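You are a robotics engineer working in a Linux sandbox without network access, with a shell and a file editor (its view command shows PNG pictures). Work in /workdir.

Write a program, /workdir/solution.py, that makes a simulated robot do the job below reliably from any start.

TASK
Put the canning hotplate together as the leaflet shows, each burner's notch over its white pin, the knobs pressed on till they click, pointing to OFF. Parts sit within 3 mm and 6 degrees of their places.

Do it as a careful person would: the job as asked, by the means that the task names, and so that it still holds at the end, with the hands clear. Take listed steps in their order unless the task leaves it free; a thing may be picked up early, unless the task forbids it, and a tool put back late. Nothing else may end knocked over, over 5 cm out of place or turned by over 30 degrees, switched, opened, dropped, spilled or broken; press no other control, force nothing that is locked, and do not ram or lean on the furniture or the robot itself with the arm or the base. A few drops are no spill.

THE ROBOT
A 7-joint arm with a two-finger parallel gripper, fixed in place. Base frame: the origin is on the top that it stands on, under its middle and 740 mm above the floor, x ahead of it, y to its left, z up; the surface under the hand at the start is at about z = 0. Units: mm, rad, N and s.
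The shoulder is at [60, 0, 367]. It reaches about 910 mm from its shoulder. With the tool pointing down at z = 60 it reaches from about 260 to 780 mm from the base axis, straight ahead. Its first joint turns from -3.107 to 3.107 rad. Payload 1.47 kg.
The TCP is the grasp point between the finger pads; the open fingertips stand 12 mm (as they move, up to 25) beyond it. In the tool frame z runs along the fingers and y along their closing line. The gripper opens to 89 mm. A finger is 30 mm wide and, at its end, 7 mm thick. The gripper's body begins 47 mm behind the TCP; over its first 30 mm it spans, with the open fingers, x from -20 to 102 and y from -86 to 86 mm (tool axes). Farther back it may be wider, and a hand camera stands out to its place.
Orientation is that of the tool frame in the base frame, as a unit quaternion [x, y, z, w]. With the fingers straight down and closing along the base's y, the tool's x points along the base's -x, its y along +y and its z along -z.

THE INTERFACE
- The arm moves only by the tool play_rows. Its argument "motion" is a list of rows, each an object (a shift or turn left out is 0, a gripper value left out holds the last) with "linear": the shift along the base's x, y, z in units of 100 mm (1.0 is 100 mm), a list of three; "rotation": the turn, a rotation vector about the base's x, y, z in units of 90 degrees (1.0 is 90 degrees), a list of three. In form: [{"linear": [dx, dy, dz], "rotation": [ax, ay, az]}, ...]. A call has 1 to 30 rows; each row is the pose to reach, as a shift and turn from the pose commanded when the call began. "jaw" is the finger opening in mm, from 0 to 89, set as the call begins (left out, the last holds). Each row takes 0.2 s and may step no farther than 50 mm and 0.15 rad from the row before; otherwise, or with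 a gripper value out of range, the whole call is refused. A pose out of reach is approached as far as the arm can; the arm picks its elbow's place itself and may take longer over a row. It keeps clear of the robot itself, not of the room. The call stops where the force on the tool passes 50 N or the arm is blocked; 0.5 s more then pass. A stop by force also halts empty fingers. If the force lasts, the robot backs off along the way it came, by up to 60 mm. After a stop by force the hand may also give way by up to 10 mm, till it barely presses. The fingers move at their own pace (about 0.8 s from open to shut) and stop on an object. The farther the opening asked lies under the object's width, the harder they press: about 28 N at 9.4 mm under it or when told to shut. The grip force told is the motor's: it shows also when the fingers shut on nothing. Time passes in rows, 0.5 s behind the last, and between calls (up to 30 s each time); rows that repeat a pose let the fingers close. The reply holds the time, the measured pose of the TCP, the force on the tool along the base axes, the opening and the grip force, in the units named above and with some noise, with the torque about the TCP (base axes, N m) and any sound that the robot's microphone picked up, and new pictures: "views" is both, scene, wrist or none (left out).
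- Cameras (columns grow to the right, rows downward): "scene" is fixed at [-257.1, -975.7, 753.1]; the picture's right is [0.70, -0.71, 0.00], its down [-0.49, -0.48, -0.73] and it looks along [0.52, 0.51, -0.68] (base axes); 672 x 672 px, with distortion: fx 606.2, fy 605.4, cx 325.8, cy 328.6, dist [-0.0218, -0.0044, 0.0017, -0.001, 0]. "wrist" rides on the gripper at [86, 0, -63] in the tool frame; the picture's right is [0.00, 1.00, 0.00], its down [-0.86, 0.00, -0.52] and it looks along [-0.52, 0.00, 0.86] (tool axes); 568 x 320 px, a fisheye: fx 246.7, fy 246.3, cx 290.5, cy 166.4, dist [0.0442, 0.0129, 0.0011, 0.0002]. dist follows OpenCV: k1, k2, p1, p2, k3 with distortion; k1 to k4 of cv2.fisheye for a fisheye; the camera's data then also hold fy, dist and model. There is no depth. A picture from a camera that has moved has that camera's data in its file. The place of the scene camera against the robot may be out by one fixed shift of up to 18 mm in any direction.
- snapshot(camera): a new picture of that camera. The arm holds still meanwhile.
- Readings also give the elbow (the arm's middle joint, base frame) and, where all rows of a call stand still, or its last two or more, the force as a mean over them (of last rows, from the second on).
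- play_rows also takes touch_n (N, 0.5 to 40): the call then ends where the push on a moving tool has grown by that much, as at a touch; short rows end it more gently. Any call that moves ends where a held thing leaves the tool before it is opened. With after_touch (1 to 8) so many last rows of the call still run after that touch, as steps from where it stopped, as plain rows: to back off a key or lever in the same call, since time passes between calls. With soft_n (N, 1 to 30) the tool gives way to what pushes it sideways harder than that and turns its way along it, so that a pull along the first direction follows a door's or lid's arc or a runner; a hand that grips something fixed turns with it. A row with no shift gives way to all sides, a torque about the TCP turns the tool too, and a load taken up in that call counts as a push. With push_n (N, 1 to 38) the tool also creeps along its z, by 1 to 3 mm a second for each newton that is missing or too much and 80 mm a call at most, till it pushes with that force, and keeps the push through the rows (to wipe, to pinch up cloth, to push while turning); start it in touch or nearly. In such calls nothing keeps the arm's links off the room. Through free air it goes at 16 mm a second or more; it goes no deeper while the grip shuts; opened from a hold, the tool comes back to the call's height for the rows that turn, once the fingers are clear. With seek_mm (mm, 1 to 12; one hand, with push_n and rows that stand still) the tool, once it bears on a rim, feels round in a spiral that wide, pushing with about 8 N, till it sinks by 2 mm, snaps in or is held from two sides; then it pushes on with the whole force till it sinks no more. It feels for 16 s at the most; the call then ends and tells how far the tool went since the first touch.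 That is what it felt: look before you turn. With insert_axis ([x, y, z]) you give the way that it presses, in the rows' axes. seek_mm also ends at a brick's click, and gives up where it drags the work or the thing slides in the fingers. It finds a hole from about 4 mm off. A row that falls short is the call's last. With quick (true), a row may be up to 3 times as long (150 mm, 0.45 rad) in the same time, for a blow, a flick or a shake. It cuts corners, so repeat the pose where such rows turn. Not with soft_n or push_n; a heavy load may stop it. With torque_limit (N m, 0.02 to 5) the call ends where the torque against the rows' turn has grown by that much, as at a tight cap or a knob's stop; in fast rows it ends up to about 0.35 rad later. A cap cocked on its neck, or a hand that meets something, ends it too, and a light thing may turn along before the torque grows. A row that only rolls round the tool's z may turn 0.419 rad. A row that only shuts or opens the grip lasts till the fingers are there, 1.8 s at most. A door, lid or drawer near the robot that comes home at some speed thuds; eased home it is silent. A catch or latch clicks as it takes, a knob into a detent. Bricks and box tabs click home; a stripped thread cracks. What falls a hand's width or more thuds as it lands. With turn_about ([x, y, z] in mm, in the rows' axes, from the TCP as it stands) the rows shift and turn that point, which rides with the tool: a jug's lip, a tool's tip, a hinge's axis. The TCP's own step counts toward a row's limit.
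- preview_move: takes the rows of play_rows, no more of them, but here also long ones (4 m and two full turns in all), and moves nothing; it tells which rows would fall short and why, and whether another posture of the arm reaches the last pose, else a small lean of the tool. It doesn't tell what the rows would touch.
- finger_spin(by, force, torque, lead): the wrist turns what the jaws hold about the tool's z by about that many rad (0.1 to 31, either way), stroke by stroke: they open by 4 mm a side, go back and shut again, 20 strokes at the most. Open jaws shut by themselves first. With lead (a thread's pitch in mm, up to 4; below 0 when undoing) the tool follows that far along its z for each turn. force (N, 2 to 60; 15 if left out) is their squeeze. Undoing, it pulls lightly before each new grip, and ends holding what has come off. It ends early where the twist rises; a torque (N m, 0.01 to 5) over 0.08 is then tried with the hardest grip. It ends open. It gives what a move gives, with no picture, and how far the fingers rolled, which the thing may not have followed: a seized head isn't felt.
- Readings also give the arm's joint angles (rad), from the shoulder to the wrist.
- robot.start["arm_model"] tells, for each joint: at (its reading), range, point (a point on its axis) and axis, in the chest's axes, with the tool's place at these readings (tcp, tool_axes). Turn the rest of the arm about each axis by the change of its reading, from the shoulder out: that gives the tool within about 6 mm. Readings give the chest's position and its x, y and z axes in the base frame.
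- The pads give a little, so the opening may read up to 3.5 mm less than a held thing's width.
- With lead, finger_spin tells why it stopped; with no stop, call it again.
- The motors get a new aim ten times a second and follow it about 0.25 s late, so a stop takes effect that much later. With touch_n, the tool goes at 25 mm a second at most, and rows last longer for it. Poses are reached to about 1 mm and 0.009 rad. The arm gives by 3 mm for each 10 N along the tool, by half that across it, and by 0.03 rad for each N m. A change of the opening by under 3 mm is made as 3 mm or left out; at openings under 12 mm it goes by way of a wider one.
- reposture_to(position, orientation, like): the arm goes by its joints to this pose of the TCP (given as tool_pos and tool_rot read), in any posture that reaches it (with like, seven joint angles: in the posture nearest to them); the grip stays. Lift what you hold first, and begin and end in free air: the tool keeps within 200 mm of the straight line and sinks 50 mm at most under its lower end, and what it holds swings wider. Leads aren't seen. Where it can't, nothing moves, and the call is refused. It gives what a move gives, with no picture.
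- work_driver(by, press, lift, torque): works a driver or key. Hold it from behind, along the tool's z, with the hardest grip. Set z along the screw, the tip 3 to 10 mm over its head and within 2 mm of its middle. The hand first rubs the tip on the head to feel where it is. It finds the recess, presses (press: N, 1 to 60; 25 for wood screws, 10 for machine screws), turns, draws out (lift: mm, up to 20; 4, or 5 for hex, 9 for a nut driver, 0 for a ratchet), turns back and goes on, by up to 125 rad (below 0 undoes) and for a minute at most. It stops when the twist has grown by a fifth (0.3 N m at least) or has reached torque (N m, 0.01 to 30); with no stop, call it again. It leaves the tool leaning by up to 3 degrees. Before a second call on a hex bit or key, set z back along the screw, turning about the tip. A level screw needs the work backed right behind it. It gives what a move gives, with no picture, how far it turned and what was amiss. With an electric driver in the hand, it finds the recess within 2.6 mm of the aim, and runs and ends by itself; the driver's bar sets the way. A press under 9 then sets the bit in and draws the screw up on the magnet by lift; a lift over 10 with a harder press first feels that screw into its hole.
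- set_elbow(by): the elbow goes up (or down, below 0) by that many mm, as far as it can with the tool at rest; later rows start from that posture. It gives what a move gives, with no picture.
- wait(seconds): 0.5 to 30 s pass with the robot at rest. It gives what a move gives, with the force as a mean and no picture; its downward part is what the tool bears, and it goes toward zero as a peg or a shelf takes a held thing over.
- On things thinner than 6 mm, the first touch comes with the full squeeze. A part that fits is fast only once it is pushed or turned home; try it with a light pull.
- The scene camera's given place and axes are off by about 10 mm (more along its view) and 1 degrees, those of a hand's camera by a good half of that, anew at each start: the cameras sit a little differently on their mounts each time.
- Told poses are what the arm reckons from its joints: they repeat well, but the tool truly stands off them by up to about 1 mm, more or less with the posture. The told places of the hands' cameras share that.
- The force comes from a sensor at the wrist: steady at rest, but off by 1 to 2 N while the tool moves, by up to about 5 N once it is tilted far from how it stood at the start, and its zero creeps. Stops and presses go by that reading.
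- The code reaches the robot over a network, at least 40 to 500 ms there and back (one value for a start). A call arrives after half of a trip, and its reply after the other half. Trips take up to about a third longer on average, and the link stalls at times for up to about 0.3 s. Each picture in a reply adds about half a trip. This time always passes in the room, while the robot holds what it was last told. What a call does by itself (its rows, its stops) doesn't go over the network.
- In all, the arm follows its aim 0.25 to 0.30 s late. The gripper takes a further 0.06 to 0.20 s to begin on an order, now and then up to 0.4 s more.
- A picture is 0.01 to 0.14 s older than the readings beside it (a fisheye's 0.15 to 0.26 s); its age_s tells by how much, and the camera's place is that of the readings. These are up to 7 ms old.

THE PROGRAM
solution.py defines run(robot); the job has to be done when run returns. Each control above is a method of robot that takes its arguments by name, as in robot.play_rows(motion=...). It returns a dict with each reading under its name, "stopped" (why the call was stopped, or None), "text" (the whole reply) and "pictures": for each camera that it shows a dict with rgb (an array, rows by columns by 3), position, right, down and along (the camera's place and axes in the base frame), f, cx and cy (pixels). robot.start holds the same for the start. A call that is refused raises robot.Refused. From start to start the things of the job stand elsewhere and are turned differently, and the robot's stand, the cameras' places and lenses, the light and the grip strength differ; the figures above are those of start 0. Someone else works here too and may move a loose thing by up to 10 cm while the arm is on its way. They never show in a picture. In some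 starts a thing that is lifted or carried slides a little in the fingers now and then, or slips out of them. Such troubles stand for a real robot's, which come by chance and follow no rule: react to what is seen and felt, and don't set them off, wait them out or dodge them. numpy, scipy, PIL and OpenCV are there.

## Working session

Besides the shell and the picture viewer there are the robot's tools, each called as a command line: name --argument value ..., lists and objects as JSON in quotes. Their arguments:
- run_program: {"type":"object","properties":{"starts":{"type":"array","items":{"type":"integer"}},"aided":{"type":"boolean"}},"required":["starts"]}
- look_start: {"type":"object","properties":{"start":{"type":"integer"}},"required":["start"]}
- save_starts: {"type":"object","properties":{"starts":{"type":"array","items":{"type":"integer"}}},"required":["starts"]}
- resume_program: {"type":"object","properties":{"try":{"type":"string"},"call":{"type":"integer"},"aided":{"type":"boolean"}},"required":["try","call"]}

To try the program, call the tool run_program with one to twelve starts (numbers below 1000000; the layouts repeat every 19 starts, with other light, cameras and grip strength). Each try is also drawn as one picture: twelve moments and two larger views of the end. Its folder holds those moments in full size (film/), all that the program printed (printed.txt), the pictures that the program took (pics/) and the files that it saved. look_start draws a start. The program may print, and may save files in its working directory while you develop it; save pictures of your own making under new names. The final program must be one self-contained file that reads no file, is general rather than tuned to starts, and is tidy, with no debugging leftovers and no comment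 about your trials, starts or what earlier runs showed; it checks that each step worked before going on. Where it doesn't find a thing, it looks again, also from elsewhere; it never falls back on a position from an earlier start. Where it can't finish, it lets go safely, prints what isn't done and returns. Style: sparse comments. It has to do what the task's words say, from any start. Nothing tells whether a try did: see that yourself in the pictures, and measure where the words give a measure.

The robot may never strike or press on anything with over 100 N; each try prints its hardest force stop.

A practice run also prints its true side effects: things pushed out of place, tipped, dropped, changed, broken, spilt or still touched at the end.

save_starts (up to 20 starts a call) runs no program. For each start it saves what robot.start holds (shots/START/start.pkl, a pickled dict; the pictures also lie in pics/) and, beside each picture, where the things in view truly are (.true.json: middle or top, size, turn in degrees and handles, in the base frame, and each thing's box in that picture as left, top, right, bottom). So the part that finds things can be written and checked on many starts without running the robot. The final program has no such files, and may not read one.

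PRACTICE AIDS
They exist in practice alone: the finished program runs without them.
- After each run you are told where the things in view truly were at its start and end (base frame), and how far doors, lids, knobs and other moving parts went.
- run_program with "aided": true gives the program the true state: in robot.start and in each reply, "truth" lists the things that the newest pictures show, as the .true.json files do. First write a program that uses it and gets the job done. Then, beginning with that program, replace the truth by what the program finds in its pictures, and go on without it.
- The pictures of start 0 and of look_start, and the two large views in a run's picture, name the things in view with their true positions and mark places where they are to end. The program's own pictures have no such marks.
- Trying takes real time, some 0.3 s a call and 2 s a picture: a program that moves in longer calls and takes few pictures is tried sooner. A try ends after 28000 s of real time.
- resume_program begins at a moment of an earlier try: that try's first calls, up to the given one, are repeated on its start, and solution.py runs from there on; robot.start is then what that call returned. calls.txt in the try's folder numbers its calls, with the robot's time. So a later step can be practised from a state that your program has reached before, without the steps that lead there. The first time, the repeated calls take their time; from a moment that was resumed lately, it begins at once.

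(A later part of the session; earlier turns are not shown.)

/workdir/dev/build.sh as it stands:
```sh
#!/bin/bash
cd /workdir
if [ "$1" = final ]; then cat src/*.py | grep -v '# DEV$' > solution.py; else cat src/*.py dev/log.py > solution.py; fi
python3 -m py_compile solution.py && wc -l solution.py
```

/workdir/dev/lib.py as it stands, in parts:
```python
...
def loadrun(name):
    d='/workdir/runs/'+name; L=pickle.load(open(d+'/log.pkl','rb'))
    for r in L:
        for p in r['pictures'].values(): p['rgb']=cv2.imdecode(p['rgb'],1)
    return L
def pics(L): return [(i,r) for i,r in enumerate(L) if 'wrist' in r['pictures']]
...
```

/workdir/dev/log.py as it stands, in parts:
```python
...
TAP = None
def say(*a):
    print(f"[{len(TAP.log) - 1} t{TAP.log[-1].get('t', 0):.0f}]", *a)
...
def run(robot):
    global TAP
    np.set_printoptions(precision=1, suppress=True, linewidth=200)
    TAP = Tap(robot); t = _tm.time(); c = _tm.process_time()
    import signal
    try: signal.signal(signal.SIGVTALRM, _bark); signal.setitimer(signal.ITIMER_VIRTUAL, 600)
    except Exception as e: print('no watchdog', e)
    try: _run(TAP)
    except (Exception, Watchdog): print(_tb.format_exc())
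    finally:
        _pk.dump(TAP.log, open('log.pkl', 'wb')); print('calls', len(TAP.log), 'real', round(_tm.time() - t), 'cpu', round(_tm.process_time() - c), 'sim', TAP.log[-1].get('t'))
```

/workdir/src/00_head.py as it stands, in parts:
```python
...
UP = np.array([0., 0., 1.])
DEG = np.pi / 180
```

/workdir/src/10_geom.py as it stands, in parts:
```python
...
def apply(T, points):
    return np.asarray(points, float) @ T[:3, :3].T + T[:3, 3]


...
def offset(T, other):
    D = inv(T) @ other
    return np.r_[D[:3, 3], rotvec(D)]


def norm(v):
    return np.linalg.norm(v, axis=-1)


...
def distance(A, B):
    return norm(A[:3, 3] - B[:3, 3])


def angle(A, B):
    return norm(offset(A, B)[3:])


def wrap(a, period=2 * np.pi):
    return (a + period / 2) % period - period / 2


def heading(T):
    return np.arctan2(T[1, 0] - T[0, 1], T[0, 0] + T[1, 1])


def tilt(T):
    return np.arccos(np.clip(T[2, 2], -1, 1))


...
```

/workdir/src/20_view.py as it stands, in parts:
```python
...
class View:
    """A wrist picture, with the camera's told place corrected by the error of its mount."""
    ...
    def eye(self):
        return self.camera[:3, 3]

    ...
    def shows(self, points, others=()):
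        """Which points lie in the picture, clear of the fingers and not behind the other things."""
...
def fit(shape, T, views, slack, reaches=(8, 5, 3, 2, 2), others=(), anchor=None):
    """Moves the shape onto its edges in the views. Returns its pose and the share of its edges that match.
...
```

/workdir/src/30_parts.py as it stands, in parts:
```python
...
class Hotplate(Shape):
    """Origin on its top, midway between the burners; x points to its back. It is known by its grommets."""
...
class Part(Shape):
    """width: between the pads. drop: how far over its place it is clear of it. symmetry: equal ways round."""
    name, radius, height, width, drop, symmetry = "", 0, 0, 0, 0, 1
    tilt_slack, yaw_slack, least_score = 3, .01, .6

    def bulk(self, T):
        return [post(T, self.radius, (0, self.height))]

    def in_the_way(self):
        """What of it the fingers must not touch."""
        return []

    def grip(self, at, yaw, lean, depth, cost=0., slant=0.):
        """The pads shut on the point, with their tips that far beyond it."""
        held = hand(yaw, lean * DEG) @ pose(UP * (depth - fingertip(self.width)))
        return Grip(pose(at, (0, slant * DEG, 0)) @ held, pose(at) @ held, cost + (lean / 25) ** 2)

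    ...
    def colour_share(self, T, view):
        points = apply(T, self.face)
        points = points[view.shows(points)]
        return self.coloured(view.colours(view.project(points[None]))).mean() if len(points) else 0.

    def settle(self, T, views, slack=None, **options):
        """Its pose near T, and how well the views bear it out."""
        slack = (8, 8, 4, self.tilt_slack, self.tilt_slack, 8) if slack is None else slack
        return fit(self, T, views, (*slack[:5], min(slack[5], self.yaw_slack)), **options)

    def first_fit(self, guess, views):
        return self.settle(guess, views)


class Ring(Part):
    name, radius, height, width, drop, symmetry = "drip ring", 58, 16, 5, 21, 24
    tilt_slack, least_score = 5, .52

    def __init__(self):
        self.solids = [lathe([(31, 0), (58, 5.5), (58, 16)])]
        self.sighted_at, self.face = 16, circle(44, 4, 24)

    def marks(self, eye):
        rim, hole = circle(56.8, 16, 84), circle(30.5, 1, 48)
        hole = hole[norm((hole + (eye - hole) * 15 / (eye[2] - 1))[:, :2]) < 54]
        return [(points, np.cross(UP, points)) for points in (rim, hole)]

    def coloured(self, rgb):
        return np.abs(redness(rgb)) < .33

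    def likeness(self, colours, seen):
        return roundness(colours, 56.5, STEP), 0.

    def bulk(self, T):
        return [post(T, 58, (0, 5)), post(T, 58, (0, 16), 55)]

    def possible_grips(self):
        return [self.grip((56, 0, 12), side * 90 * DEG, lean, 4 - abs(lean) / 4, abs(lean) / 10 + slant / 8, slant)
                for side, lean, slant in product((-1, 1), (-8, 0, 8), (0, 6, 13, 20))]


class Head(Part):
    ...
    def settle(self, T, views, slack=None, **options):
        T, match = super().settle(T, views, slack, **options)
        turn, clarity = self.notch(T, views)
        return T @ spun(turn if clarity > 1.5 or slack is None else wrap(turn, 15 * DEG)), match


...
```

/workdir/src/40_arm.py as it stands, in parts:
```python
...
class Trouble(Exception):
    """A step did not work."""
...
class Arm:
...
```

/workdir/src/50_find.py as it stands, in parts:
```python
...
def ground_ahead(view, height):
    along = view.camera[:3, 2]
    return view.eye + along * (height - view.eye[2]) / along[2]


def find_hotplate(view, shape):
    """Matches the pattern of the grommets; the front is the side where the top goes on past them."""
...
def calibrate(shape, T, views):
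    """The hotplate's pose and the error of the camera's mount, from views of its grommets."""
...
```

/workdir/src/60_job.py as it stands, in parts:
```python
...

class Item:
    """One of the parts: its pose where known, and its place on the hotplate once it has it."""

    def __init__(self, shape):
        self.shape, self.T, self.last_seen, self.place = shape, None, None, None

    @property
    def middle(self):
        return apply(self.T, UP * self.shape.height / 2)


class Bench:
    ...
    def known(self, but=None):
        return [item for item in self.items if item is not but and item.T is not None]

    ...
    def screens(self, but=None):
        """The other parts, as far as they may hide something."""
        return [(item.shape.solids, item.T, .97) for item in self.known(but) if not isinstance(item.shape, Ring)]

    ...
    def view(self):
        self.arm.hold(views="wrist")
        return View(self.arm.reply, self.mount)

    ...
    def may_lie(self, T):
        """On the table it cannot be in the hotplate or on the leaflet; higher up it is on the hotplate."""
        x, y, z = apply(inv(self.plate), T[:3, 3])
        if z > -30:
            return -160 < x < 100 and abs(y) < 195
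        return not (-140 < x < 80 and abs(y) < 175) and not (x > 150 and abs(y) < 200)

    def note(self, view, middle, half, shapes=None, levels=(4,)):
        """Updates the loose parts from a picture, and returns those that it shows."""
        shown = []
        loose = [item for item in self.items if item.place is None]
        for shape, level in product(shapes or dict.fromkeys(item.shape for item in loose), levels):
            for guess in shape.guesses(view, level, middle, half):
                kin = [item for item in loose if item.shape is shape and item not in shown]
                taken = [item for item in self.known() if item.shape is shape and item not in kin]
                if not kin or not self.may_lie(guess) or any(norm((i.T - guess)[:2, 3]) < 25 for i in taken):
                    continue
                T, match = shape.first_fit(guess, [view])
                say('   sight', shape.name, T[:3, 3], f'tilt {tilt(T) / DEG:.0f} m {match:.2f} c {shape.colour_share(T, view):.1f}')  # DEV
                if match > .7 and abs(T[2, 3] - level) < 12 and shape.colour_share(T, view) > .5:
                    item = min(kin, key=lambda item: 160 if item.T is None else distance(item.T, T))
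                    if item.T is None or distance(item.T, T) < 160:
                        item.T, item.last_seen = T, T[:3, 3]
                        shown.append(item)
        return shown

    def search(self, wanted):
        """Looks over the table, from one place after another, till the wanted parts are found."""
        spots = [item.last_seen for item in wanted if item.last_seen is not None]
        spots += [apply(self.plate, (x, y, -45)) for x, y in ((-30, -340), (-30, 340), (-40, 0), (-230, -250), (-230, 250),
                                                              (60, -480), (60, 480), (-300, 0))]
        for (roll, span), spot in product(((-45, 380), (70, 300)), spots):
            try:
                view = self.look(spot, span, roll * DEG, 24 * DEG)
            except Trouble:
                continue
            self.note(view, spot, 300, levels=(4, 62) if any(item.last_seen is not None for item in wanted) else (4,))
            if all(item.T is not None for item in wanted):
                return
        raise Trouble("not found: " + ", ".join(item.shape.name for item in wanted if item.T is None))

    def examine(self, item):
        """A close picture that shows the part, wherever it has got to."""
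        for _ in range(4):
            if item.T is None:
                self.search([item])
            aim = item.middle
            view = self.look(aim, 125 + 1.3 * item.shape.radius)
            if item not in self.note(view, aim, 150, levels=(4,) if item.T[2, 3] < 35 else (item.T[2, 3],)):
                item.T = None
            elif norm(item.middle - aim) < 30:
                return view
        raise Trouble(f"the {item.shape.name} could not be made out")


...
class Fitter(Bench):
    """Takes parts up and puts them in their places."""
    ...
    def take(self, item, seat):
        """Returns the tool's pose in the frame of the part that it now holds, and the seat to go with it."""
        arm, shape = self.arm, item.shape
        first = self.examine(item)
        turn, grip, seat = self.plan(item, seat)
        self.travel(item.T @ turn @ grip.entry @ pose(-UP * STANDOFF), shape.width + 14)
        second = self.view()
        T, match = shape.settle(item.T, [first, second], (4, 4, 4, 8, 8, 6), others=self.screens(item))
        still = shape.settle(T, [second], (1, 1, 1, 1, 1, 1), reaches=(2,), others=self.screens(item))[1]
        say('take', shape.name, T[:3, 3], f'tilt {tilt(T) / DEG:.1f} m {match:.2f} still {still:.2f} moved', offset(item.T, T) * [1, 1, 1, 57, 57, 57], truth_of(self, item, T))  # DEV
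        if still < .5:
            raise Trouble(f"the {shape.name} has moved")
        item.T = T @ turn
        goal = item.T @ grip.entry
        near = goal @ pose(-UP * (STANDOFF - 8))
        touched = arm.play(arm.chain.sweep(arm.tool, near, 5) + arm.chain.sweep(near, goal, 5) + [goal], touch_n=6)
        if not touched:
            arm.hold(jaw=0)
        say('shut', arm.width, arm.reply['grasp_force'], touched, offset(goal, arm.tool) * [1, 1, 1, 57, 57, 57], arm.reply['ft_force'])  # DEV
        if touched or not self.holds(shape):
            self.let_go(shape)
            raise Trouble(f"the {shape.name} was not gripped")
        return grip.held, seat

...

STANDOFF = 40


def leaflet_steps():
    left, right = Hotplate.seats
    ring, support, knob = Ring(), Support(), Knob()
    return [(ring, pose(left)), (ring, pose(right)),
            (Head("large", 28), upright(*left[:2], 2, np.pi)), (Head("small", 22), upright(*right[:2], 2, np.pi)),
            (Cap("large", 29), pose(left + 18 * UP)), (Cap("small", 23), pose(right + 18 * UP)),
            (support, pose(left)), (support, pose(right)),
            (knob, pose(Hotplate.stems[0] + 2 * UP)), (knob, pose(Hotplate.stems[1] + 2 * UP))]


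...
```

View /workdir/dev/a.png

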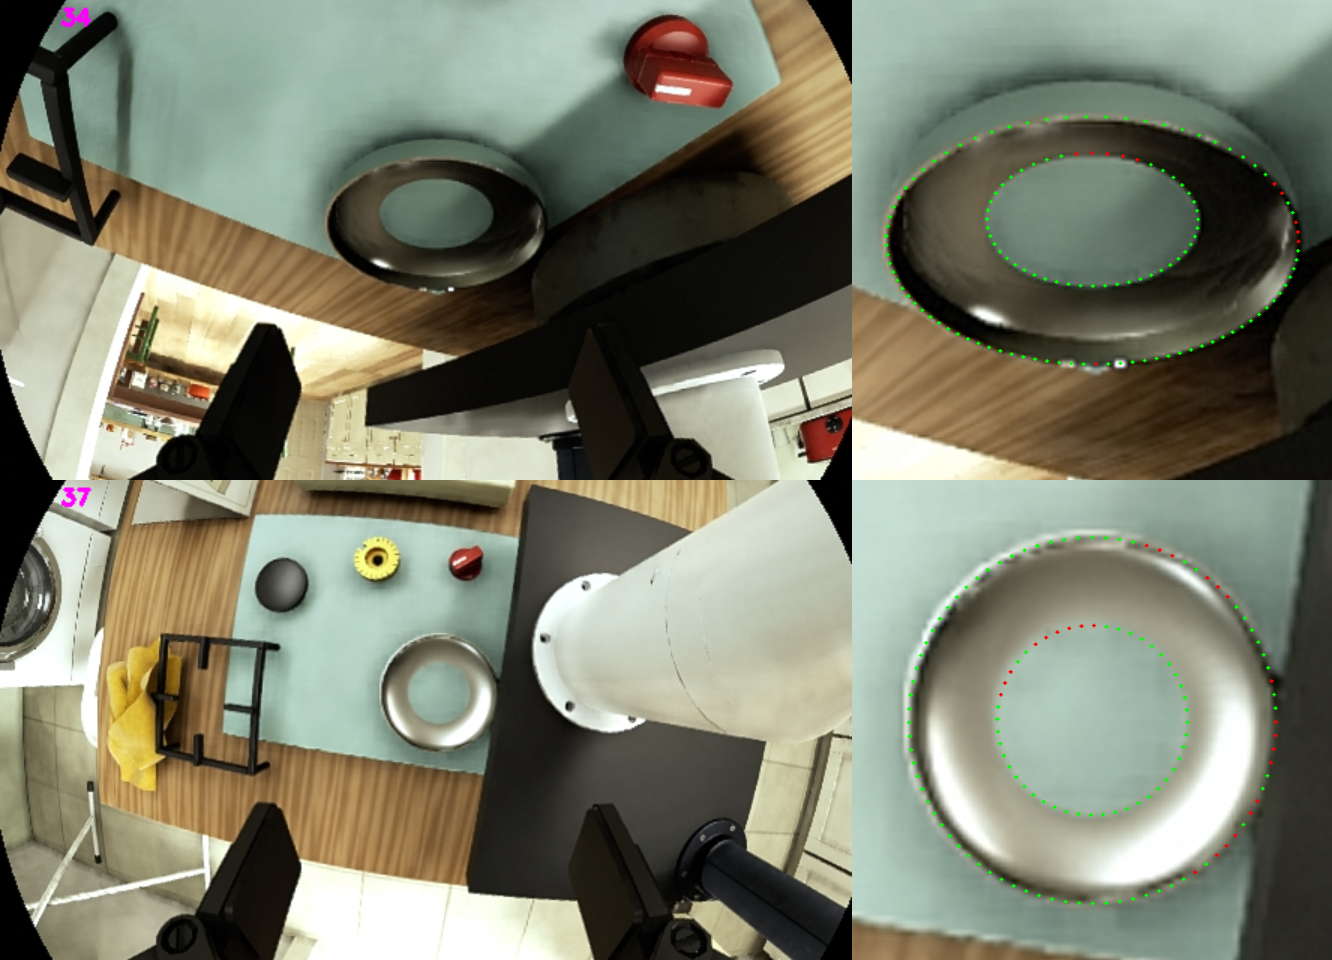

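```bash
cd /workdir; python3 - <<'E'
p='src/60_job.py'; s=open(p).read()
a=s.index('    def note(self'); b=s.index('    def search(self')
s=s[:a]+'''    def refit(self, item, view, T):
        """The view shows the part near T. Its earlier views count too, unless it has moved since."""
        shape, others, views = item.shape, self.screens(item), item.views[-2:] + [view]
        item.views = [view]
        if item.T is not None and distance(item.T, T) < 25:
            joint = shape.settle(T, views, (5, 5, 5, 6, 6, 6), others=others)[0]
            if shape.agreement(joint, view, others) > shape.agreement(T, view, others) - .12:
                T, item.views = joint, views
        item.T, item.last_seen = T, T[:3, 3]

    def note(self, view, middle, half, levels=LEVELS):
        """Updates the loose parts from a picture, and returns those that it shows."""
        shown, loose = [], [item for item in self.items if item.place is None]
        for shape in dict.fromkeys(item.shape for item in loose):
            guesses = [T for level in levels for T in shape.guesses(view, level, middle, half) if self.may_lie(T)]
            for T, match in sorted((shape.first_fit(T, [view]) for T in guesses), key=lambda fit: -fit[1]):
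                kin = [item for item in loose if item.shape is shape and item not in shown]
                taken = [item for item in self.known() if item.shape is shape and item not in kin]
                if not kin or match < .7 or shape.colour_share(T, view) < .5:
                    continue
                item = min(kin, key=lambda item: 160 if item.T is None else distance(item.T, T))
                if all(distance(other.T, T) > 25 for other in taken) and (item.T is None or distance(item.T, T) < 160):
                    self.refit(item, view, T)
                    shown.append(item)
                    say('   sight', shape.name, item.T[:3, 3], f'tilt {tilt(item.T) / DEG:.0f} m {match:.2f} n {len(item.views)}', truth_of(self, item, item.T))  # DEV
        return shown

'''+s[b:]
s=s.replace("self.shape, self.T, self.last_seen, self.place = shape, None, None, None","self.shape, self.T, self.views, self.last_seen, self.place = shape, None, [], None, None")
s=s.replace('''class Item:
''','''LEVELS = (0, 8)  # on the table or on a board
STANDOFF = 40


class Item:
''')
s=s.replace('''STANDOFF = 40


def leaflet''','''def leaflet''')
s=s.replace("levels=(4, 62) if any(item.last_seen is not None for item in wanted) else (4,))","LEVELS + (62,) * any(item.last_seen is not None for item in wanted))").replace("self.note(view, spot, 300, levels=LEVELS","self.note(view, spot, 300, LEVELS")
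s=s.replace("levels=(4,) if item.T[2, 3] < 35","LEVELS if item.T[2, 3] < 35")
s=s.replace('''            elif norm(item.middle - aim) < 30:
                return view''','''            elif norm(item.middle - aim) < 30:
                return''')
s=s.replace("        first = self.examine(item)\n","        self.examine(item)\n")
a=s.index('        second = self.view()'); b=s.index('        goal = item.T @ grip.entry')
s=s[:a]+'''        view, before = self.view(), item.T
        T, match = shape.settle(item.T, [view], (3, 3, 2, 2, 2, 3), others=self.screens(item))
        if match < .5:
            raise Trouble(f"the {shape.name} has moved")
        self.refit(item, view, T)
        say('take', shape.name, item.T[:3, 3], f'tilt {tilt(item.T) / DEG:.1f} m {match:.2f} n {len(item.views)} moved', offset(before, item.T) * [1, 1, 1, 57, 57, 57], truth_of(self, item, item.T))  # DEV
        if angle(before, item.T) > 20 * DEG:
            raise Trouble(f"the {shape.name} has turned")
        item.T = item.T @ turn
'''+s[b:]
open(p,'w').write(s)
p='src/30_parts.py'; s=open(p).read()
s=s.replace('''    def first_fit(self, guess, views):
        return self.settle(guess, views)
''','''    def agreement(self, T, view, others=()):
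        return fit(self, T, [view], (.1,) * 6, (2,), others)[1]

    def first_fit(self, guess, views):
        return self.settle(guess, views)
''')
s=s.replace("tilt_slack, least_score = 5, .52","tilt_slack, least_score = 1, .52")
s=s.replace("tilt_slack, yaw_slack, least_score = 3, .01, .6","tilt_slack, yaw_slack, least_score = 2, .01, .6")
s=s.replace("slack = (8, 8, 4, self.tilt_slack","slack = (8, 8, 2, self.tilt_slack")
open(p,'w').write(s)
E
grep -n "self.note" src/60_job.py
cd dev; cat > t11.py <<'E'
from lib import *
import lib, time
lib.say=print
def truth_of(b, item, T):
    c = [t for t in b.arm.reply.get('truth', []) if item.shape.name in t['name']]
    if not c: return ''
    m = apply(T, UP * item.shape.height / 2); t = min(c, key=lambda t: norm(t['centre'] - m))
    y = wrap(heading(T) / DEG - t['yaw'] - (-90 if 'head' in t['name'] else 90), 360 / item.shape.symmetry)
    return f"ERR {m - t['centre']} tilt {t['tilt']}" + (f" yaw {y:.1f}" if item.shape.symmetry < 9 else '')
lib.truth_of=truth_of
class R: pass
L=loadrun(sys.argv[1]); P=pics(L)
H=Hotplate(); vs=[View(r,np.eye(4)) for i,r in P[2:8]]
plate,mount,m=calibrate(H,find_hotplate(View(P[1][1],np.eye(4)),H),vs); print(plate[:3,3],m)
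r=R(); r.start=L[0]
F=Fitter(Arm(r),[sh for sh,_ in leaflet_steps()]); F.plate,F.mount=plate,mount
for i,r in P[8:int(sys.argv[2])]:
    print(i); t=time.time(); v=View(r,mount); F.arm.reply=r
    F.note(v,ground_ahead(v,10),300 if v.eye[2]>250 else 150); print('  s',round(time.time()-t,1))
E
python3 t11.py 011_start17 13; python3 t11.py 011_start0 15
```

```text
130:            self.note(view, spot, 300, LEVELS + (62,) * any(item.last_seen is not None for item in wanted))
142:            if item not in self.note(view, aim, 150, LEVELS if item.T[2, 3] < 35 else (item.T[2, 3],)):
[ 289.99 -329.69   57.95] 0.9991666666666666
22
   sight drip ring [ 163.21 -745.5    -1.77] tilt 1 m 0.79 n 1 ERR [-3.92 -1.36 -9.78] tilt 0
   sight large burner head [ 257.12 -573.76    0.  ] tilt 1 m 0.88 n 1 ERR [ 0.17  3.4  -8.  ] tilt 0 yaw 18.1
   sight small burner cap [ 347.63 -565.9     0.57] tilt 0 m 1.00 n 1 ERR [ 1.59  2.05 -7.43] tilt 0
   sight pan support [ 347.25 -765.04    2.51] tilt 3 m 1.00 n 1 ERR [-0.08 -0.41 -1.53] tilt 4 yaw 0.1
   sight knob [  34.82 -582.32    8.09] tilt 17 m 0.74 n 1 ERR [ 6.36 -2.8   7.51] tilt 0 yaw 171.3
  s 2.7
25
   sight drip ring [187.2   54.77   8.07] tilt 1 m 0.92 n 1 ERR [ 0.22 -0.15  0.07] tilt 0
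   sight small burner head [267.28 -72.06   0.08] tilt 1 m 0.95 n 1 ERR [ 0.29 -2.82 -7.93] tilt 0 yaw -5.3
   sight large burner cap [369.27 -37.03   1.03] tilt 1 m 1.00 n 1 ERR [ 2.17 -1.02 -6.97] tilt 0
   sight pan support [429.62  93.91   2.34] tilt 2 m 0.96 n 1 ERR [ 0.29 -0.36 -1.68] tilt 3 yaw -0.1
   sight knob [178.67 -82.12   1.37] tilt 0 m 1.00 n 1 ERR [-1.35 -2.21 -6.63] tilt 0 yaw 3.5
  s 2.4
28
   sight drip ring [187.01  55.02   7.92] tilt 1 m 0.94 n 2 ERR [-0.07  0.07 -0.08] tilt 0
  s 1.1
31
   sight drip ring [187.07  54.93   8.02] tilt 1 m 0.86 n 3 ERR [-0.01 -0.02  0.02] tilt 0
   sight small burner head [267.46 -71.35   4.97] tilt 4 m 0.89 n 2 ERR [ 0.33 -1.64 -3.06] tilt 0 yaw -7.5
   sight large burner cap [367.8  -36.38   6.97] tilt 2 m 1.00 n 2 ERR [ 0.61 -0.3  -1.03] tilt 0
   sight pan support [429.24  93.79   3.12] tilt 3 m 0.96 n 2 ERR [-0.03 -0.42 -0.91] tilt 3 yaw -0.1
   sight knob [180.04 -80.8    6.99] tilt 0 m 1.00 n 2 ERR [ 0.12 -0.77 -1.01] tilt 0 yaw 2.6
  s 2.8
34
   sight drip ring [187.06  55.16   8.14] tilt 0 m 0.96 n 3 ERR [-0.01  0.17  0.14] tilt 0
  s 1.2
[ 289.4  -329.93   57.73] 0.9983402489626556
21
   sight drip ring [ 100.01 -696.27   -1.31] tilt 0 m 0.99 n 1 ERR [-3.03 -0.25 -7.31] tilt 6
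   sight large burner head [ 284.29 -580.15    7.95] tilt 1 m 0.96 n 1 ERR [-0.71 -0.27 -0.06] tilt 0 yaw -6.1
   sight small burner cap [ 374.03 -572.61    0.67] tilt 0 m 1.00 n 1 ERR [ 1.    1.35 -7.33] tilt 0
   sight pan support [ 389.21 -736.56    2.4 ] tilt 3 m 1.00 n 1 ERR [-0.86 -0.57 -1.64] tilt 4 yaw 0.1
   sight knob [  92.03 -577.22    8.34] tilt 23 m 0.81 n 1 ERR [ 3.21 -5.75  7.32] tilt 0 yaw -37.8
  s 2.6
24
   sight drip ring [186.92  54.64   9.98] tilt 0 m 0.96 n 1 ERR [-0.08 -0.34  1.98] tilt 0
   sight small burner head [285.13 -83.47   0.07] tilt 1 m 0.91 n 1 ERR [ 0.28 -3.31 -7.94] tilt 0 yaw 4.4
   sight large burner cap [381.42 -81.99   0.86] tilt 1 m 1.00 n 1 ERR [ 1.32 -1.89 -7.14] tilt 0
   sight pan support [355.41  65.31   4.05] tilt 4 m 0.98 n 1 ERR [ 0.05 -0.28 -0.01] tilt 4 yaw 0.1
   sight knob [179.44 -80.26   8.25] tilt 1 m 1.00 n 1 ERR [-0.45 -0.05  0.24] tilt 0 yaw -0.6
  s 2.4
28
   sight large burner head [ 284.74 -579.52    6.67] tilt 1 m 0.88 n 2 ERR [-0.47  0.34 -1.33] tilt 0 yaw -6.4
   sight small burner head [285.54 -79.97   8.6 ] tilt 4 m 0.89 n 2 ERR [-0.03 -0.54  0.57] tilt 0 yaw -9.5
   sight large burner cap [379.56 -80.16   7.76] tilt 2 m 0.98 n 2 ERR [-0.65 -0.31 -0.25] tilt 0
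   sight small burner cap [ 372.09 -574.18    6.86] tilt 1 m 0.94 n 2 ERR [-0.91 -0.3  -1.14] tilt 0
   sight knob [179.48 -80.21   8.39] tilt 0 m 0.98 n 2 ERR [-0.56 -0.11  0.39] tilt 0 yaw -1.3
  s 2.5
31
   sight drip ring [ 103.27 -696.39    5.74] tilt 4 m 0.98 n 2 ERR [-0.22 -0.27 -0.28] tilt 6
   sight pan support [ 388.93 -736.48    2.61] tilt 4 m 0.99 n 2 ERR [-1.03 -0.54 -1.44] tilt 4 yaw 0.1
   sight knob [  90.07 -576.27    0.58] tilt 6 m 0.95 n 2 ERR [-2.17 -0.51  0.52] tilt 0 yaw -1.3
  s 2.5
34
   sight drip ring [186.84  55.09   8.45] tilt 1 m 0.93 n 2 ERR [-0.26  0.05  0.45] tilt 0
   sight knob [179.44 -80.18   8.19] tilt 1 m 1.00 n 3 ERR [-0.55 -0.06  0.19] tilt 0 yaw 0.1
  s 1.2
37
   sight drip ring [186.55  55.14   8.16] tilt 1 m 0.83 n 3 ERR [-0.52  0.1   0.16] tilt 0
   sight large burner cap [379.54 -80.16   7.47] tilt 2 m 1.00 n 3 ERR [-0.68 -0.25 -0.53] tilt 0
   sight pan support [355.77  65.63   2.75] tilt 4 m 0.97 n 2 ERR [ 0.29 -0.09 -1.3 ] tilt 4 yaw 0.0
   sight knob [179.31 -80.19   8.12] tilt 1 m 1.00 n 3 ERR [-0.59 -0.04  0.12] tilt 0 yaw 0.5
  s 2.7
40
   sight drip ring [186.53  55.29   8.03] tilt 0 m 0.93 n 3 ERR [-0.51  0.23  0.03] tilt 0
  s 1.2
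```

```bash
cd /workdir; sed -i 's/print(f"\[{len(TAP.log) - 1} t{TAP.log\[-1\].get(.t., 0):.0f}\]", \*a)/print(f"[{len(TAP.log) - 1} t{TAP.log[-1].get('"'t'"', 0):.0f}]", *a, file=LOG, flush=True)/' dev/log.py
python3 - <<'E'
p='/workdir/dev/log.py'; s=open(p).read()
s=s.replace("    global TAP\n","    global TAP, LOG\n    LOG = open('say.txt', 'w')\n")
open(p,'w').write(s)
E
grep -n LOG dev/log.py; dev/build.sh
```

```text
19:    print(f"[{len(TAP.log) - 1} t{TAP.log[-1].get('t', 0):.0f}]", *a, file=LOG, flush=True)
33:    global TAP, LOG
34:    LOG = open('say.txt', 'w')
1216 solution.py
```

run_program --starts '[17,0]' --aided true

```text
start 17: the program ran to its end; ended at 251 s after 92 calls; force stops 0; side effects: none; picture: runs/012_start17/film.png
truly, at the start (base frame, mm): canning hotplate middle [270.0, -330.0, 40.0], turned -90.0 degrees; drip ring middle [187.0, 55.0, 16.0], turned -90.0 degrees; large burner head middle [257.0, -577.0, 19.0], turned 168.0 degrees; large burner cap middle [367.0, -36.0, 16.0], turned -29.0 degrees; pan support middle [430.0, 95.0, 28.0], turned 0.0 degrees; drip ring middle [167.0, -744.0, 16.0], turned 92.0 degrees; small burner head middle [267.0, -69.0, 19.0], turned 58.0 degrees; small burner cap middle [346.0, -568.0, 16.0], turned 171.0 degrees; pan support middle [347.0, -766.0, 28.0], turned -11.0 degrees; canning hotplate knob middle [180.0, -80.0, 21.0], turned -50.0 degrees; canning hotplate knob middle [32.0, -581.0, 13.0], turned -9.0 degrees; canning hotplate leaflet middle [530.0, -330.0, 133.0], turned -90.0 degrees
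truly, at the end (base frame, mm): canning hotplate middle [270.0, -330.0, 40.0], turned -90.0 degrees; drip ring middle [289.0, -243.0, 66.0], turned -167.0 degrees; large burner head middle [290.0, -243.0, 71.0], turned -85.0 degrees; large burner cap middle [367.0, -36.0, 16.0], turned -29.0 degrees; pan support middle [430.0, 95.0, 28.0], turned 0.0 degrees; drip ring middle [289.0, -417.0, 66.0], turned 107.0 degrees; small burner head middle [267.0, -69.0, 19.0], turned 58.0 degrees; small burner cap middle [346.0, -568.0, 16.0], turned 171.0 degrees; pan support middle [347.0, -766.0, 28.0], turned -11.0 degrees; canning hotplate knob middle [180.0, -80.0, 21.0], turned -50.0 degrees; canning hotplate knob middle [32.0, -581.0, 13.0], turned -9.0 degrees; burner board middle [275.0, 5.0, 4.0], turned -90.0 degrees; canning hotplate leaflet middle [530.0, -330.0, 133.0], turned -90.0 degrees; yellow napkin middle [544.0, 122.0, 21.0], its own corners [[592.0, 222.0, 5.0], [539.0, 141.0, 1.0], [528.0, 23.0, 1.0], [559.0, 144.0, 57.0]], 16% lying open
Traceback (most recent call last):
  File "solution.py", line 1213, in run
    try: _run(TAP)
         ~~~~^^^^^
  File "solution.py", line 1172, in run
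    fitter.install(shape, place)
    ~~~~~~~~~~~~~~^^^^^^^^^^^^^^
  File "solution.py", line 1142, in install
    held, seat = self.take(item, self.plate @ place)
                 ~~~~~~~~~^^^^^^^^^^^^^^^^^^^^^^^^^^
  File "solution.py", line 1051, in take
    self.travel(item.T @ turn @ grip.entry @ pose(-UP * STANDOFF), shape.width + 14)
    ~~~~~~~~~~~^^^^^^^^^^^^^^^^^^^^^^^^^^^^^^^^^^^^^^^^^^^^^^^^^^^^^^^^^^^^^^^^^^^^^
  File "solution.py", line 910, in travel
    raise Trouble(f"the arm did not get there ({stopped})")
<run_path>.Trouble: the arm did not get there (stopped in row 1: the arm was blocked (arm near the robot's body); the commanded pose is now the measured one)

calls 93 real 443 cpu 21 sim 251.0

start 0: the program ran to its end; ended at 214 s after 95 calls; force stops 0; side effects: none; picture: runs/012_start0/film.png
truly, at the start (base frame, mm): canning hotplate middle [270.0, -330.0, 40.0], turned -90.0 degrees; drip ring middle [187.0, 55.0, 16.0], turned -90.0 degrees; large burner head middle [285.0, -580.0, 19.0], turned -125.0 degrees; large burner cap middle [380.0, -80.0, 16.0], turned -90.0 degrees; pan support middle [357.0, 66.0, 28.0], turned 8.0 degrees; drip ring middle [103.0, -696.0, 14.0], turned -112.0 degrees; small burner head middle [285.0, -80.0, 19.0], turned -55.0 degrees; small burner cap middle [373.0, -574.0, 16.0], turned -105.0 degrees; pan support middle [391.0, -737.0, 28.0], turned 136.0 degrees; canning hotplate knob middle [180.0, -80.0, 21.0], turned -50.0 degrees; canning hotplate knob middle [91.0, -576.0, 13.0], turned 93.0 degrees
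truly, at the end (base frame, mm): canning hotplate middle [270.0, -330.0, 40.0], turned -90.0 degrees; drip ring middle [291.0, -244.0, 66.0], turned -164.0 degrees; large burner head middle [290.0, -243.0, 71.0], turned -92.0 degrees; large burner cap middle [380.0, -80.0, 16.0], turned -90.0 degrees; pan support middle [357.0, 66.0, 28.0], turned 8.0 degrees; drip ring middle [291.0, -417.0, 66.0], turned -80.0 degrees; small burner head middle [225.0, -7.0, 19.0], turned -53.0 degrees; small burner cap middle [373.0, -574.0, 16.0], turned -105.0 degrees; pan support middle [391.0, -737.0, 28.0], turned 136.0 degrees; canning hotplate knob middle [180.0, -80.0, 21.0], turned -50.0 degrees; canning hotplate knob middle [91.0, -576.0, 13.0], turned 93.0 degrees; burner board middle [275.0, 5.0, 4.0], turned -90.0 degrees; yellow napkin middle [541.0, 122.0, 21.0], its own corners [[591.0, 221.0, 6.0], [539.0, 141.0, 1.0], [532.0, 23.0, 1.0], [547.0, 140.0, 64.0]], 17% lying open; canning hotplate leaflet middle [530.0, -330.0, 133.0], turned -90.0 degrees
Traceback (most recent call last):
  File "solution.py", line 1213, in run
    try: _run(TAP)
         ~~~~^^^^^
  File "solution.py", line 1172, in run
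    fitter.install(shape, place)
    ~~~~~~~~~~~~~~^^^^^^^^^^^^^^
  File "solution.py", line 1142, in install
    held, seat = self.take(item, self.plate @ place)
                 ~~~~~~~~~^^^^^^^^^^^^^^^^^^^^^^^^^^
  File "solution.py", line 1069, in take
    raise Trouble(f"the {shape.name} was not gripped")
<run_path>.Trouble: the small burner head was not gripped

calls 96 real 363 cpu 30 sim 214.2
```

```bash
cd /workdir/runs; grep -v sight 012_start17/say.txt; echo; cat 012_start0/say.txt | tail -42; cat 012_start17/calls.txt | cut -c1-150 | tail -75
```

```text
[19 t42] plate [ 290.  -329.7   57.9] [-0.04, 0.03, -0.01] [1.6 2.4 0.2] 0.9991659716430359
[28 t70] plan drip ring cost 1.4 = 0.8 + 0.5 + 0.2 rolls -86 -89 lean 6
[30 t76] take drip ring [186.7  55.2   8.2] tilt 0.6 m 0.93 n 3 moved [-0.2 -0.  -0.1  0.1 -0.  -0. ] ERR [-0.4  0.2  0.2] tilt 0
[32 t81] shut 5.3 26.8 None [-0.8 -0.2 -0.1 -0.1  0.   0.3] [-0.1, -0.1, 0.0]
[38 t95] hand m 0.88 [ 2.2 -1.9 -1.6  0.6 -3.   0. ] plate 1.00 [-1.  -0.1  0.   0.   0.  -0.5] [0.0, -0.1, -0.6] [-0.01, -0.03, 0.0] ERR [-1.  -0.8  1.8] tilt 3
[41 t100] hand m 0.86 [ 0.4  0.3  0.8  0.1  0.4 -0. ] plate 1.00 [-0.2  0.4  0.3 -0.   0.  -0. ] [0.1, -0.3, -0.7] [0.0, -0.03, 0.0] ERR [-1.  -1.   1.8] tilt 1
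[42 t106] down gap 2.7 [ 0.9 -0.8  2.7 -0.   0.3 -0. ] stopped in row 24: the force on the tool changed by as much  [-0.2, -0.9, 0.4] [-0.03, -0.01, 0.06]
[43 t114] seek gap 3.0 ['mean force: [-0.8, -0.95, 7.53]', 'the tool went since the first touch: [1.1, -1.0, -0.2]', 'stopped in row 5: it sank and bears again, or is held from two sides; the commanded pose is now the measured one']
[46 t119] hand m 0.92 [-0.2 -0.3  1.2  0.5  1.4 -0. ] plate 1.00 [-0.2  0.3  0.1 -0.   0.  -0. ] [0.1, -0.3, -0.7] [0.01, -0.03, -0.01] ERR [-0.7 -1.2  2.1] tilt 2
[47 t124] down gap 8.0 [ 1.2 -1.   8.  -0.2 -0.2  0.1] stopped in row 20: the force on the tool changed by as much  [-0.6, -1.4, -1.1] [-0.06, -0.04, 0.07]
[48 t137] seek gap 0.5 ['mean force: [-0.53, -1.41, 6.51]', 'the tool went since the first touch: [-2.3, -1.0, -0.4]', 'stopped in row 5: it sank and bears again, or is held from two sides; the commanded pose is now the measured one']
[52 t143] sits drip ring m 0.72 [ 0.9 -1.9  2.2 -0.2 -0.3  0. ] ERR [-0.  -1.7  2.4] tilt 0
[52 t143] NOT SEATED
[55 t150] plan drip ring cost 0.2 = 0.0 + 0.0 + 0.2 rolls 82 74 lean 0
[57 t159] take drip ring [ 166.9 -743.8    8. ] tilt 0.8 m 0.92 n 3 moved [ 0.2 -0.1  0.1 -0.3  8.2 -0. ] ERR [-0.2  0.3 -0. ] tilt 0
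[59 t164] shut 5.9 27.3 None [-0.4  0.2  0.4  0.3 -0.  -0.2] [-0.2, -0.3, -0.1]
[63 t172] hand m 0.84 [ 2.1 -1.   2.1  0.4 -0.5  0. ] plate 1.00 [-0.3 -0.1  0.1  0.   0.  -0. ] [0.1, -0.1, -0.7] [0.06, 0.01, 0.0] ERR [1.4 1.9 1.1] tilt 1
[66 t177] hand m 0.82 [ 0.1 -0.1  0.2 -0.1 -0.1  0. ] plate 0.96 [-0.2 -0.   0.1  0.   0.   0. ] [0.1, 0.1, -0.7] [0.03, 0.02, 0.0] ERR [0.9 1.5 1.3] tilt 0
[67 t183] down gap 2.1 [ 0.1 -0.2  2.1  0.1  0.2 -0.2] stopped in row 25: the force on the tool changed by as much  [0.8, 1.0, 0.2] [0.06, -0.02, 0.07]
[71 t189] sits drip ring m 0.77 [-1.3  1.  -0.4 -0.6  0.6 -0. ] ERR [-0.  -0.3 -0.2] tilt 0
[73 t193] plan large burner head cost 1.2 = 0.5 + 0.0 + 0.6 rolls -23 47 lean 0
[75 t200] take large burner head [ 256.5 -576.4    8.1] tilt 0.9 m 0.89 n 3 moved [ 0.6 -0.5  0.8 -1.7 -1.6 -0.5] ERR [-0.5  0.4  0.1] tilt 0 yaw 7.5
[77 t206] shut 55.4 27.7 None [-0.5  0.   0.3 -0.   0.   0.3] [0.4, 0.1, -0.1]
[80 t213] hand m 0.85 [ 0.   0.1 -0.6 -0.  -0.2  0.7] plate 0.94 [-0.1 -0.2  0.   0.  -0.   0. ] [0.1, 0.0, -2.3] [0.01, 0.0, 0.0] ERR [-0.5  0.1 -0.5] tilt 1 yaw 8.0
[82 t216] hand m 0.90 [ -0.5  -0.6  -0.3  -0.8   0.5 -15.3] plate 0.91 [ 0.1 -0.  -0.1  0.  -0.   0.1] [0.3, -0.1, -2.1] [0.01, 0.04, -0.01] ERR [-0.1  0.5 -0.4] tilt 1 yaw -7.5
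[84 t220] hand m 0.82 [ 0.6  0.7  0.3  0.9 -0.5  0.9] plate 0.92 [-0.1 -0.2  0.2  0.  -0.   0. ] [0.2, -0.1, -2.2] [0.01, 0.02, 0.0] ERR [-1.2  0.5 -1. ] tilt 1 yaw -6.3
[85 t223] down gap 7.0 [-0.4 -0.6  7.  -0.2 -0.1  0.2] stopped in row 11: the force on the tool changed by as much  [0.3, 0.0, -2.3] [0.0, 0.04, 0.0]
[86 t236] seek gap -1.7 ['mean force: [-0.26, 2.07, 5.3]', 'the tool went since the first touch: [-2.0, 0.8, -5.2]', 'stopped in row 5: it sank and bears again, or is held from two sides; the commanded pose is now the measured one']
[89 t241] sits large burner head m 0.86 [ 1.  -0.6 -1.2  0.2 -1.5 12.2] ERR [-1.  -0.3 -1.2] tilt 0 yaw 7.3
[89 t241] NOT SEATED
[91 t246] plan small burner head cost 2.0 = 0.5 + 0.7 + 0.6 rolls -23 -119 lean 0

[28 t61]    sight small burner head [286.5 -79.    7.7] tilt 9 m 0.95 n 2 ERR [ 0.4 -0.4 -0.5] tilt 0 yaw -12.5
[28 t61]    sight large burner cap [379.9 -80.2   6.6] tilt 1 m 0.98 n 2 ERR [-0.2 -0.3 -1.4] tilt 0
[28 t61]    sight small burner cap [ 372.3 -574.3    7. ] tilt 1 m 0.98 n 2 ERR [-0.8 -0.4 -1. ] tilt 0
[28 t61]    sight knob [179.4 -80.1   7.3] tilt 0 m 0.98 n 2 ERR [-0.6 -0.  -0.7] tilt 0 yaw -1.3
[31 t70]    sight drip ring [ 103.4 -696.5    5. ] tilt 4 m 0.99 n 2 ERR [-0.1 -0.3 -1. ] tilt 6
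[31 t70]    sight pan support [ 389.  -736.4    2.6] tilt 4 m 0.99 n 2 ERR [-1.  -0.5 -1.5] tilt 4 yaw 0.1
[31 t70]    sight knob [  89.3 -576.7    8.1] tilt 4 m 0.98 n 1 ERR [-2.7 -0.5  8.1] tilt 0 yaw 3.1
[34 t81]    sight drip ring [186.8  55.    8.5] tilt 1 m 0.96 n 2 ERR [-0.3 -0.   0.5] tilt 0
[34 t81]    sight knob [179.3 -80.    7.9] tilt 0 m 1.00 n 3 ERR [-0.7  0.  -0.1] tilt 0 yaw 0.0
[34 t81] plan drip ring cost 1.5 = 0.8 + 0.6 + 0.2 rolls 95 91 lean 6
[36 t89] take drip ring [186.6  55.2   8.3] tilt 0.3 m 0.88 n 3 moved [-0.2  0.2 -0.2  0.   0.6 -0. ] ERR [-0.5  0.1  0.3] tilt 0
[38 t94] shut 5.7 27.3 None [-0.5 -0.   0.2  0.1  0.1  0.2] [-0.1, 0.2, -0.5]
[43 t103] hand m 0.87 [ 0.9 -1.7 -3.1 -0.1 -1.8  0. ] plate 1.00 [-0.1 -0.4  0.1 -0.  -0.   0. ] [0.1, 0.2, -1.4] [-0.04, -0.02, 0.0] ERR [-1.3 -0.5 -1.1] tilt 2
[46 t106] hand m 0.85 [ 0.   0.   0.1 -0.3  0.1  0. ] plate 1.00 [ 0.  -0.1  0.3 -0.1 -0.   0. ] [0.0, -0.1, -0.9] [-0.02, -0.03, 0.0] ERR [-0.8 -0.  -0.5] tilt 0
[47 t113] down gap -0.5 [ 0.5  0.4 -0.5  0.2 -0.1 -0. ] stopped in row 26: the force on the tool changed by as much  [-0.4, 0.2, 0.2] [-0.05, -0.04, 0.03]
[51 t118] sits drip ring m 0.81 [ 0.2  0.2 -1.2  0.1  0.4  0. ] ERR [-1.  -0.1 -1.5] tilt 0
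[54 t124]    sight drip ring [ 103.4 -696.     5.1] tilt 4 m 0.92 n 3 ERR [-0.2 -0.2 -0.9] tilt 6
[54 t124]    sight knob [  90.4 -576.4    0.3] tilt 0 m 0.98 n 2 ERR [-0.6 -0.5  0.3] tilt 0 yaw -0.3
[54 t124] plan drip ring cost 0.2 = 0.0 + 0.0 + 0.2 rolls 22 25 lean 0
[57 t131] take drip ring [ 103.7 -695.7    5.8] tilt 7.0 m 0.90 n 3 moved [ 0.3  0.3  0.7 -1.1 -2.9  0. ] ERR [-0.3  0.2 -0.3] tilt 6
[59 t135] shut 5.1 27.0 None [0.6 0.1 0.1 0.  0.1 0. ] [-0.2, 0.1, -0.3]
[62 t141] hand m 0.90 [ 0.6 -0.3 -1.7  0.3  0.2  0. ] plate 1.00 [-0.1  0.3 -0.1 -0.   0.   0. ] [-0.4, 0.2, -1.2] [0.0, -0.07, 0.0] ERR [-1.3  0.6 -1. ] tilt 0
[64 t143] hand m 0.95 [-0.   0.1  0.3  0.4 -0.2  0. ] plate 1.00 [-0.1  0.1 -0.1 -0.   0.  -0. ] [-0.2, 0.2, -1.0] [0.0, -0.05, 0.01] ERR [-1.3  0.5 -1.1] tilt 0
[65 t149] down gap 0.1 [-0.5 -0.5  0.1 -0.2  0.  -0.2] stopped in row 27: the force on the tool changed by as much  [-0.4, 0.5, -0.1] [0.02, 0.0, -0.01]
[68 t153] sits drip ring m 0.84 [-0.7 -0.4 -0.7  0.2  0.1 -0. ] ERR [-1.6  0.5 -1.2] tilt 0
[70 t157]    sight large burner head [ 283.9 -579.6    7.7] tilt 2 m 0.95 n 3 ERR [-0.8  0.3 -0.3] tilt 0 yaw -6.5
[70 t157]    sight small burner cap [ 372.2 -574.1    7.2] tilt 1 m 0.73 n 3 ERR [-0.9 -0.1 -0.8] tilt 0
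[70 t157] plan large burner head cost 1.1 = 0.5 + 0.0 + 0.6 rolls 27 47 lean 0
[72 t162] take large burner head [ 284.  -579.7    7. ] tilt 1.0 m 0.91 n 3 moved [-0.1  0.  -0.7  0.1  0.8 14.6] ERR [-0.9  0.3 -1. ] tilt 0 yaw 8.1
[74 t166] shut 55.6 27.9 None [ 0.1  0.2  0.   0.2 -0.1  0.2] [-0.6, 1.8, 0.0]
[77 t172] hand m 0.95 [-0.1 -0.   0.5 -0.2  0.6 -0. ] plate 0.98 [-0.2  0.   0.2 -0.   0.   0.1] [0.1, -0.1, -2.5] [0.02, 0.02, 0.0] ERR [-0.6  0.2 -0.9] tilt 1 yaw 8.0
[79 t174] hand m 0.93 [ 0.1 -0.3 -0.6 -0.3  0.3  0.3] plate 0.91 [-0.1 -0.1  0.  -0.   0.   0.1] [-0.1, 0.1, -2.2] [-0.02, -0.02, 0.01] ERR [-0.7  0.3 -1. ] tilt 0 yaw 8.2
[81 t176] hand m 0.85 [ 0.3  0.3  0.3  0.2 -0.1 -1.3] plate 0.92 [-0.1 -0.2  0.2 -0.   0.   0.1] [0.1, 0.1, -2.3] [-0.02, 0.01, 0.01] ERR [-0.7  0.1  0.1] tilt 0 yaw 6.9
[82 t180] down gap 6.1 [-0.6 -0.1  6.1  0.1  0.2 -0.1] stopped in row 13: the force on the tool changed by as much  [0.3, -0.1, -2.3] [-0.02, -0.06, 0.01]
[83 t190] seek gap -1.3 ['mean force: [1.3, 0.59, 4.97]', 'the tool went since the first touch: [-3.2, 0.9, -5.1]', 'stopped in row 5: it sank and bears again, or is held from two sides; the commanded pose is now the measured one']
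[86 t194] sits large burner head m 0.86 [ 0.7 -1.1 -1.1 -1.3 -0.9  4.5] ERR [-1.1 -0.3 -1. ] tilt 0 yaw 6.6
[88 t197]    sight small burner head [284.8 -80.1   7.6] tilt 1 m 0.95 n 3 ERR [-0.3 -0.1 -0.4] tilt 0 yaw 7.1
[88 t197]    sight large burner cap [379.8 -80.5   7.1] tilt 1 m 0.96 n 3 ERR [-0.3 -0.5 -0.9] tilt 0
[88 t197]    sight knob [179.4 -79.8   7.9] tilt 1 m 1.00 n 3 ERR [-0.7  0.2 -0.1] tilt 0 yaw 0.1
[88 t197] plan small burner head cost 1.3 = 0.5 + 0.2 + 0.6 rolls -118 -119 lean 0
[91 t206] take small burner head [284.9 -79.8   7.7] tilt 1.0 m 0.96 n 3 moved [-0.2 -0.1  0.2 -0.3  0.4 -0.1] ERR [-0.3  0.1 -0.3] tilt 0 yaw 7.0
[93 t211] shut 0.0 20.5 None [ 0.3 -0.2  0.5 -0.2 -0.3  0. ] [0.0, 0.1, -0.2]
18 40.7 s set_elbow
19 41.9 s play_rows
20 46.3 s play_rows
21 47.9 s set_elbow
22 49.1 s play_rows
23 56.4 s play_rows
24 59.8 s play_rows
25 61.0 s play_rows
26 67.9 s play_rows
27 69.3 s set_elbow
28 70.5 s play_rows
29 75.0 s play_rows
30 76.2 s play_rows
31 79.6 s play_rows
32 81.2 s play_rows
33 83.2 s play_rows
34 88.3 s play_rows
35 89.6 s set_elbow
36 91.6 s play_rows
37 92.9 s set_elbow
38 94.9 s play_rows
39 97.0 s play_rows
40 98.3 s set_elbow
41 99.5 s play_rows
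42 105.5 s play_rows
43 114.0 s play_rows
44 116.3 s play_rows
45 117.6 s set_elbow
46 118.8 s play_rows
47 124.1 s play_rows
48 136.9 s play_rows
49 138.3 s play_rows
50 140.3 s play_rows
51 141.6 s set_elbow
52 142.8 s play_rows
53 147.2 s play_rows
54 148.8 s set_elbow
55 150.0 s play_rows
56 157.7 s play_rows
57 158.9 s play_rows
58 162.4 s play_rows
59 164.0 s play_rows
60 165.8 s play_rows
61 169.7 s play_rows
62 171.0 s set_elbow
63 172.2 s play_rows
64 174.3 s play_rows
65 175.6 s set_elbow
66 176.8 s play_rows
67 183.1 s play_rows
68 184.7 s play_rows
69 186.7 s play_rows
70 188.0 s set_elbow
71 189.2 s play_rows
72 192.2 s play_rows
73 193.4 s play_rows
74 199.2 s play_rows
75 200.5 s play_rows
76 203.8 s play_rows
77 206.0 s play_rows
78 207.9 s play_rows
79 212.2 s play_rows
80 213.4 s play_rows
81 215.3 s play_rows
82 216.5 s play_rows
83 218.6 s play_rows
84 219.8 s play_rows
85 223.2 s play_rows
86 236.5 s play_rows
87 237.9 s play_rows
88 239.9 s play_rows
89 241.1 s play_rows
90 245.2 s play_rows
91 246.3 s play_rows
92 251.0 s play_rows
```

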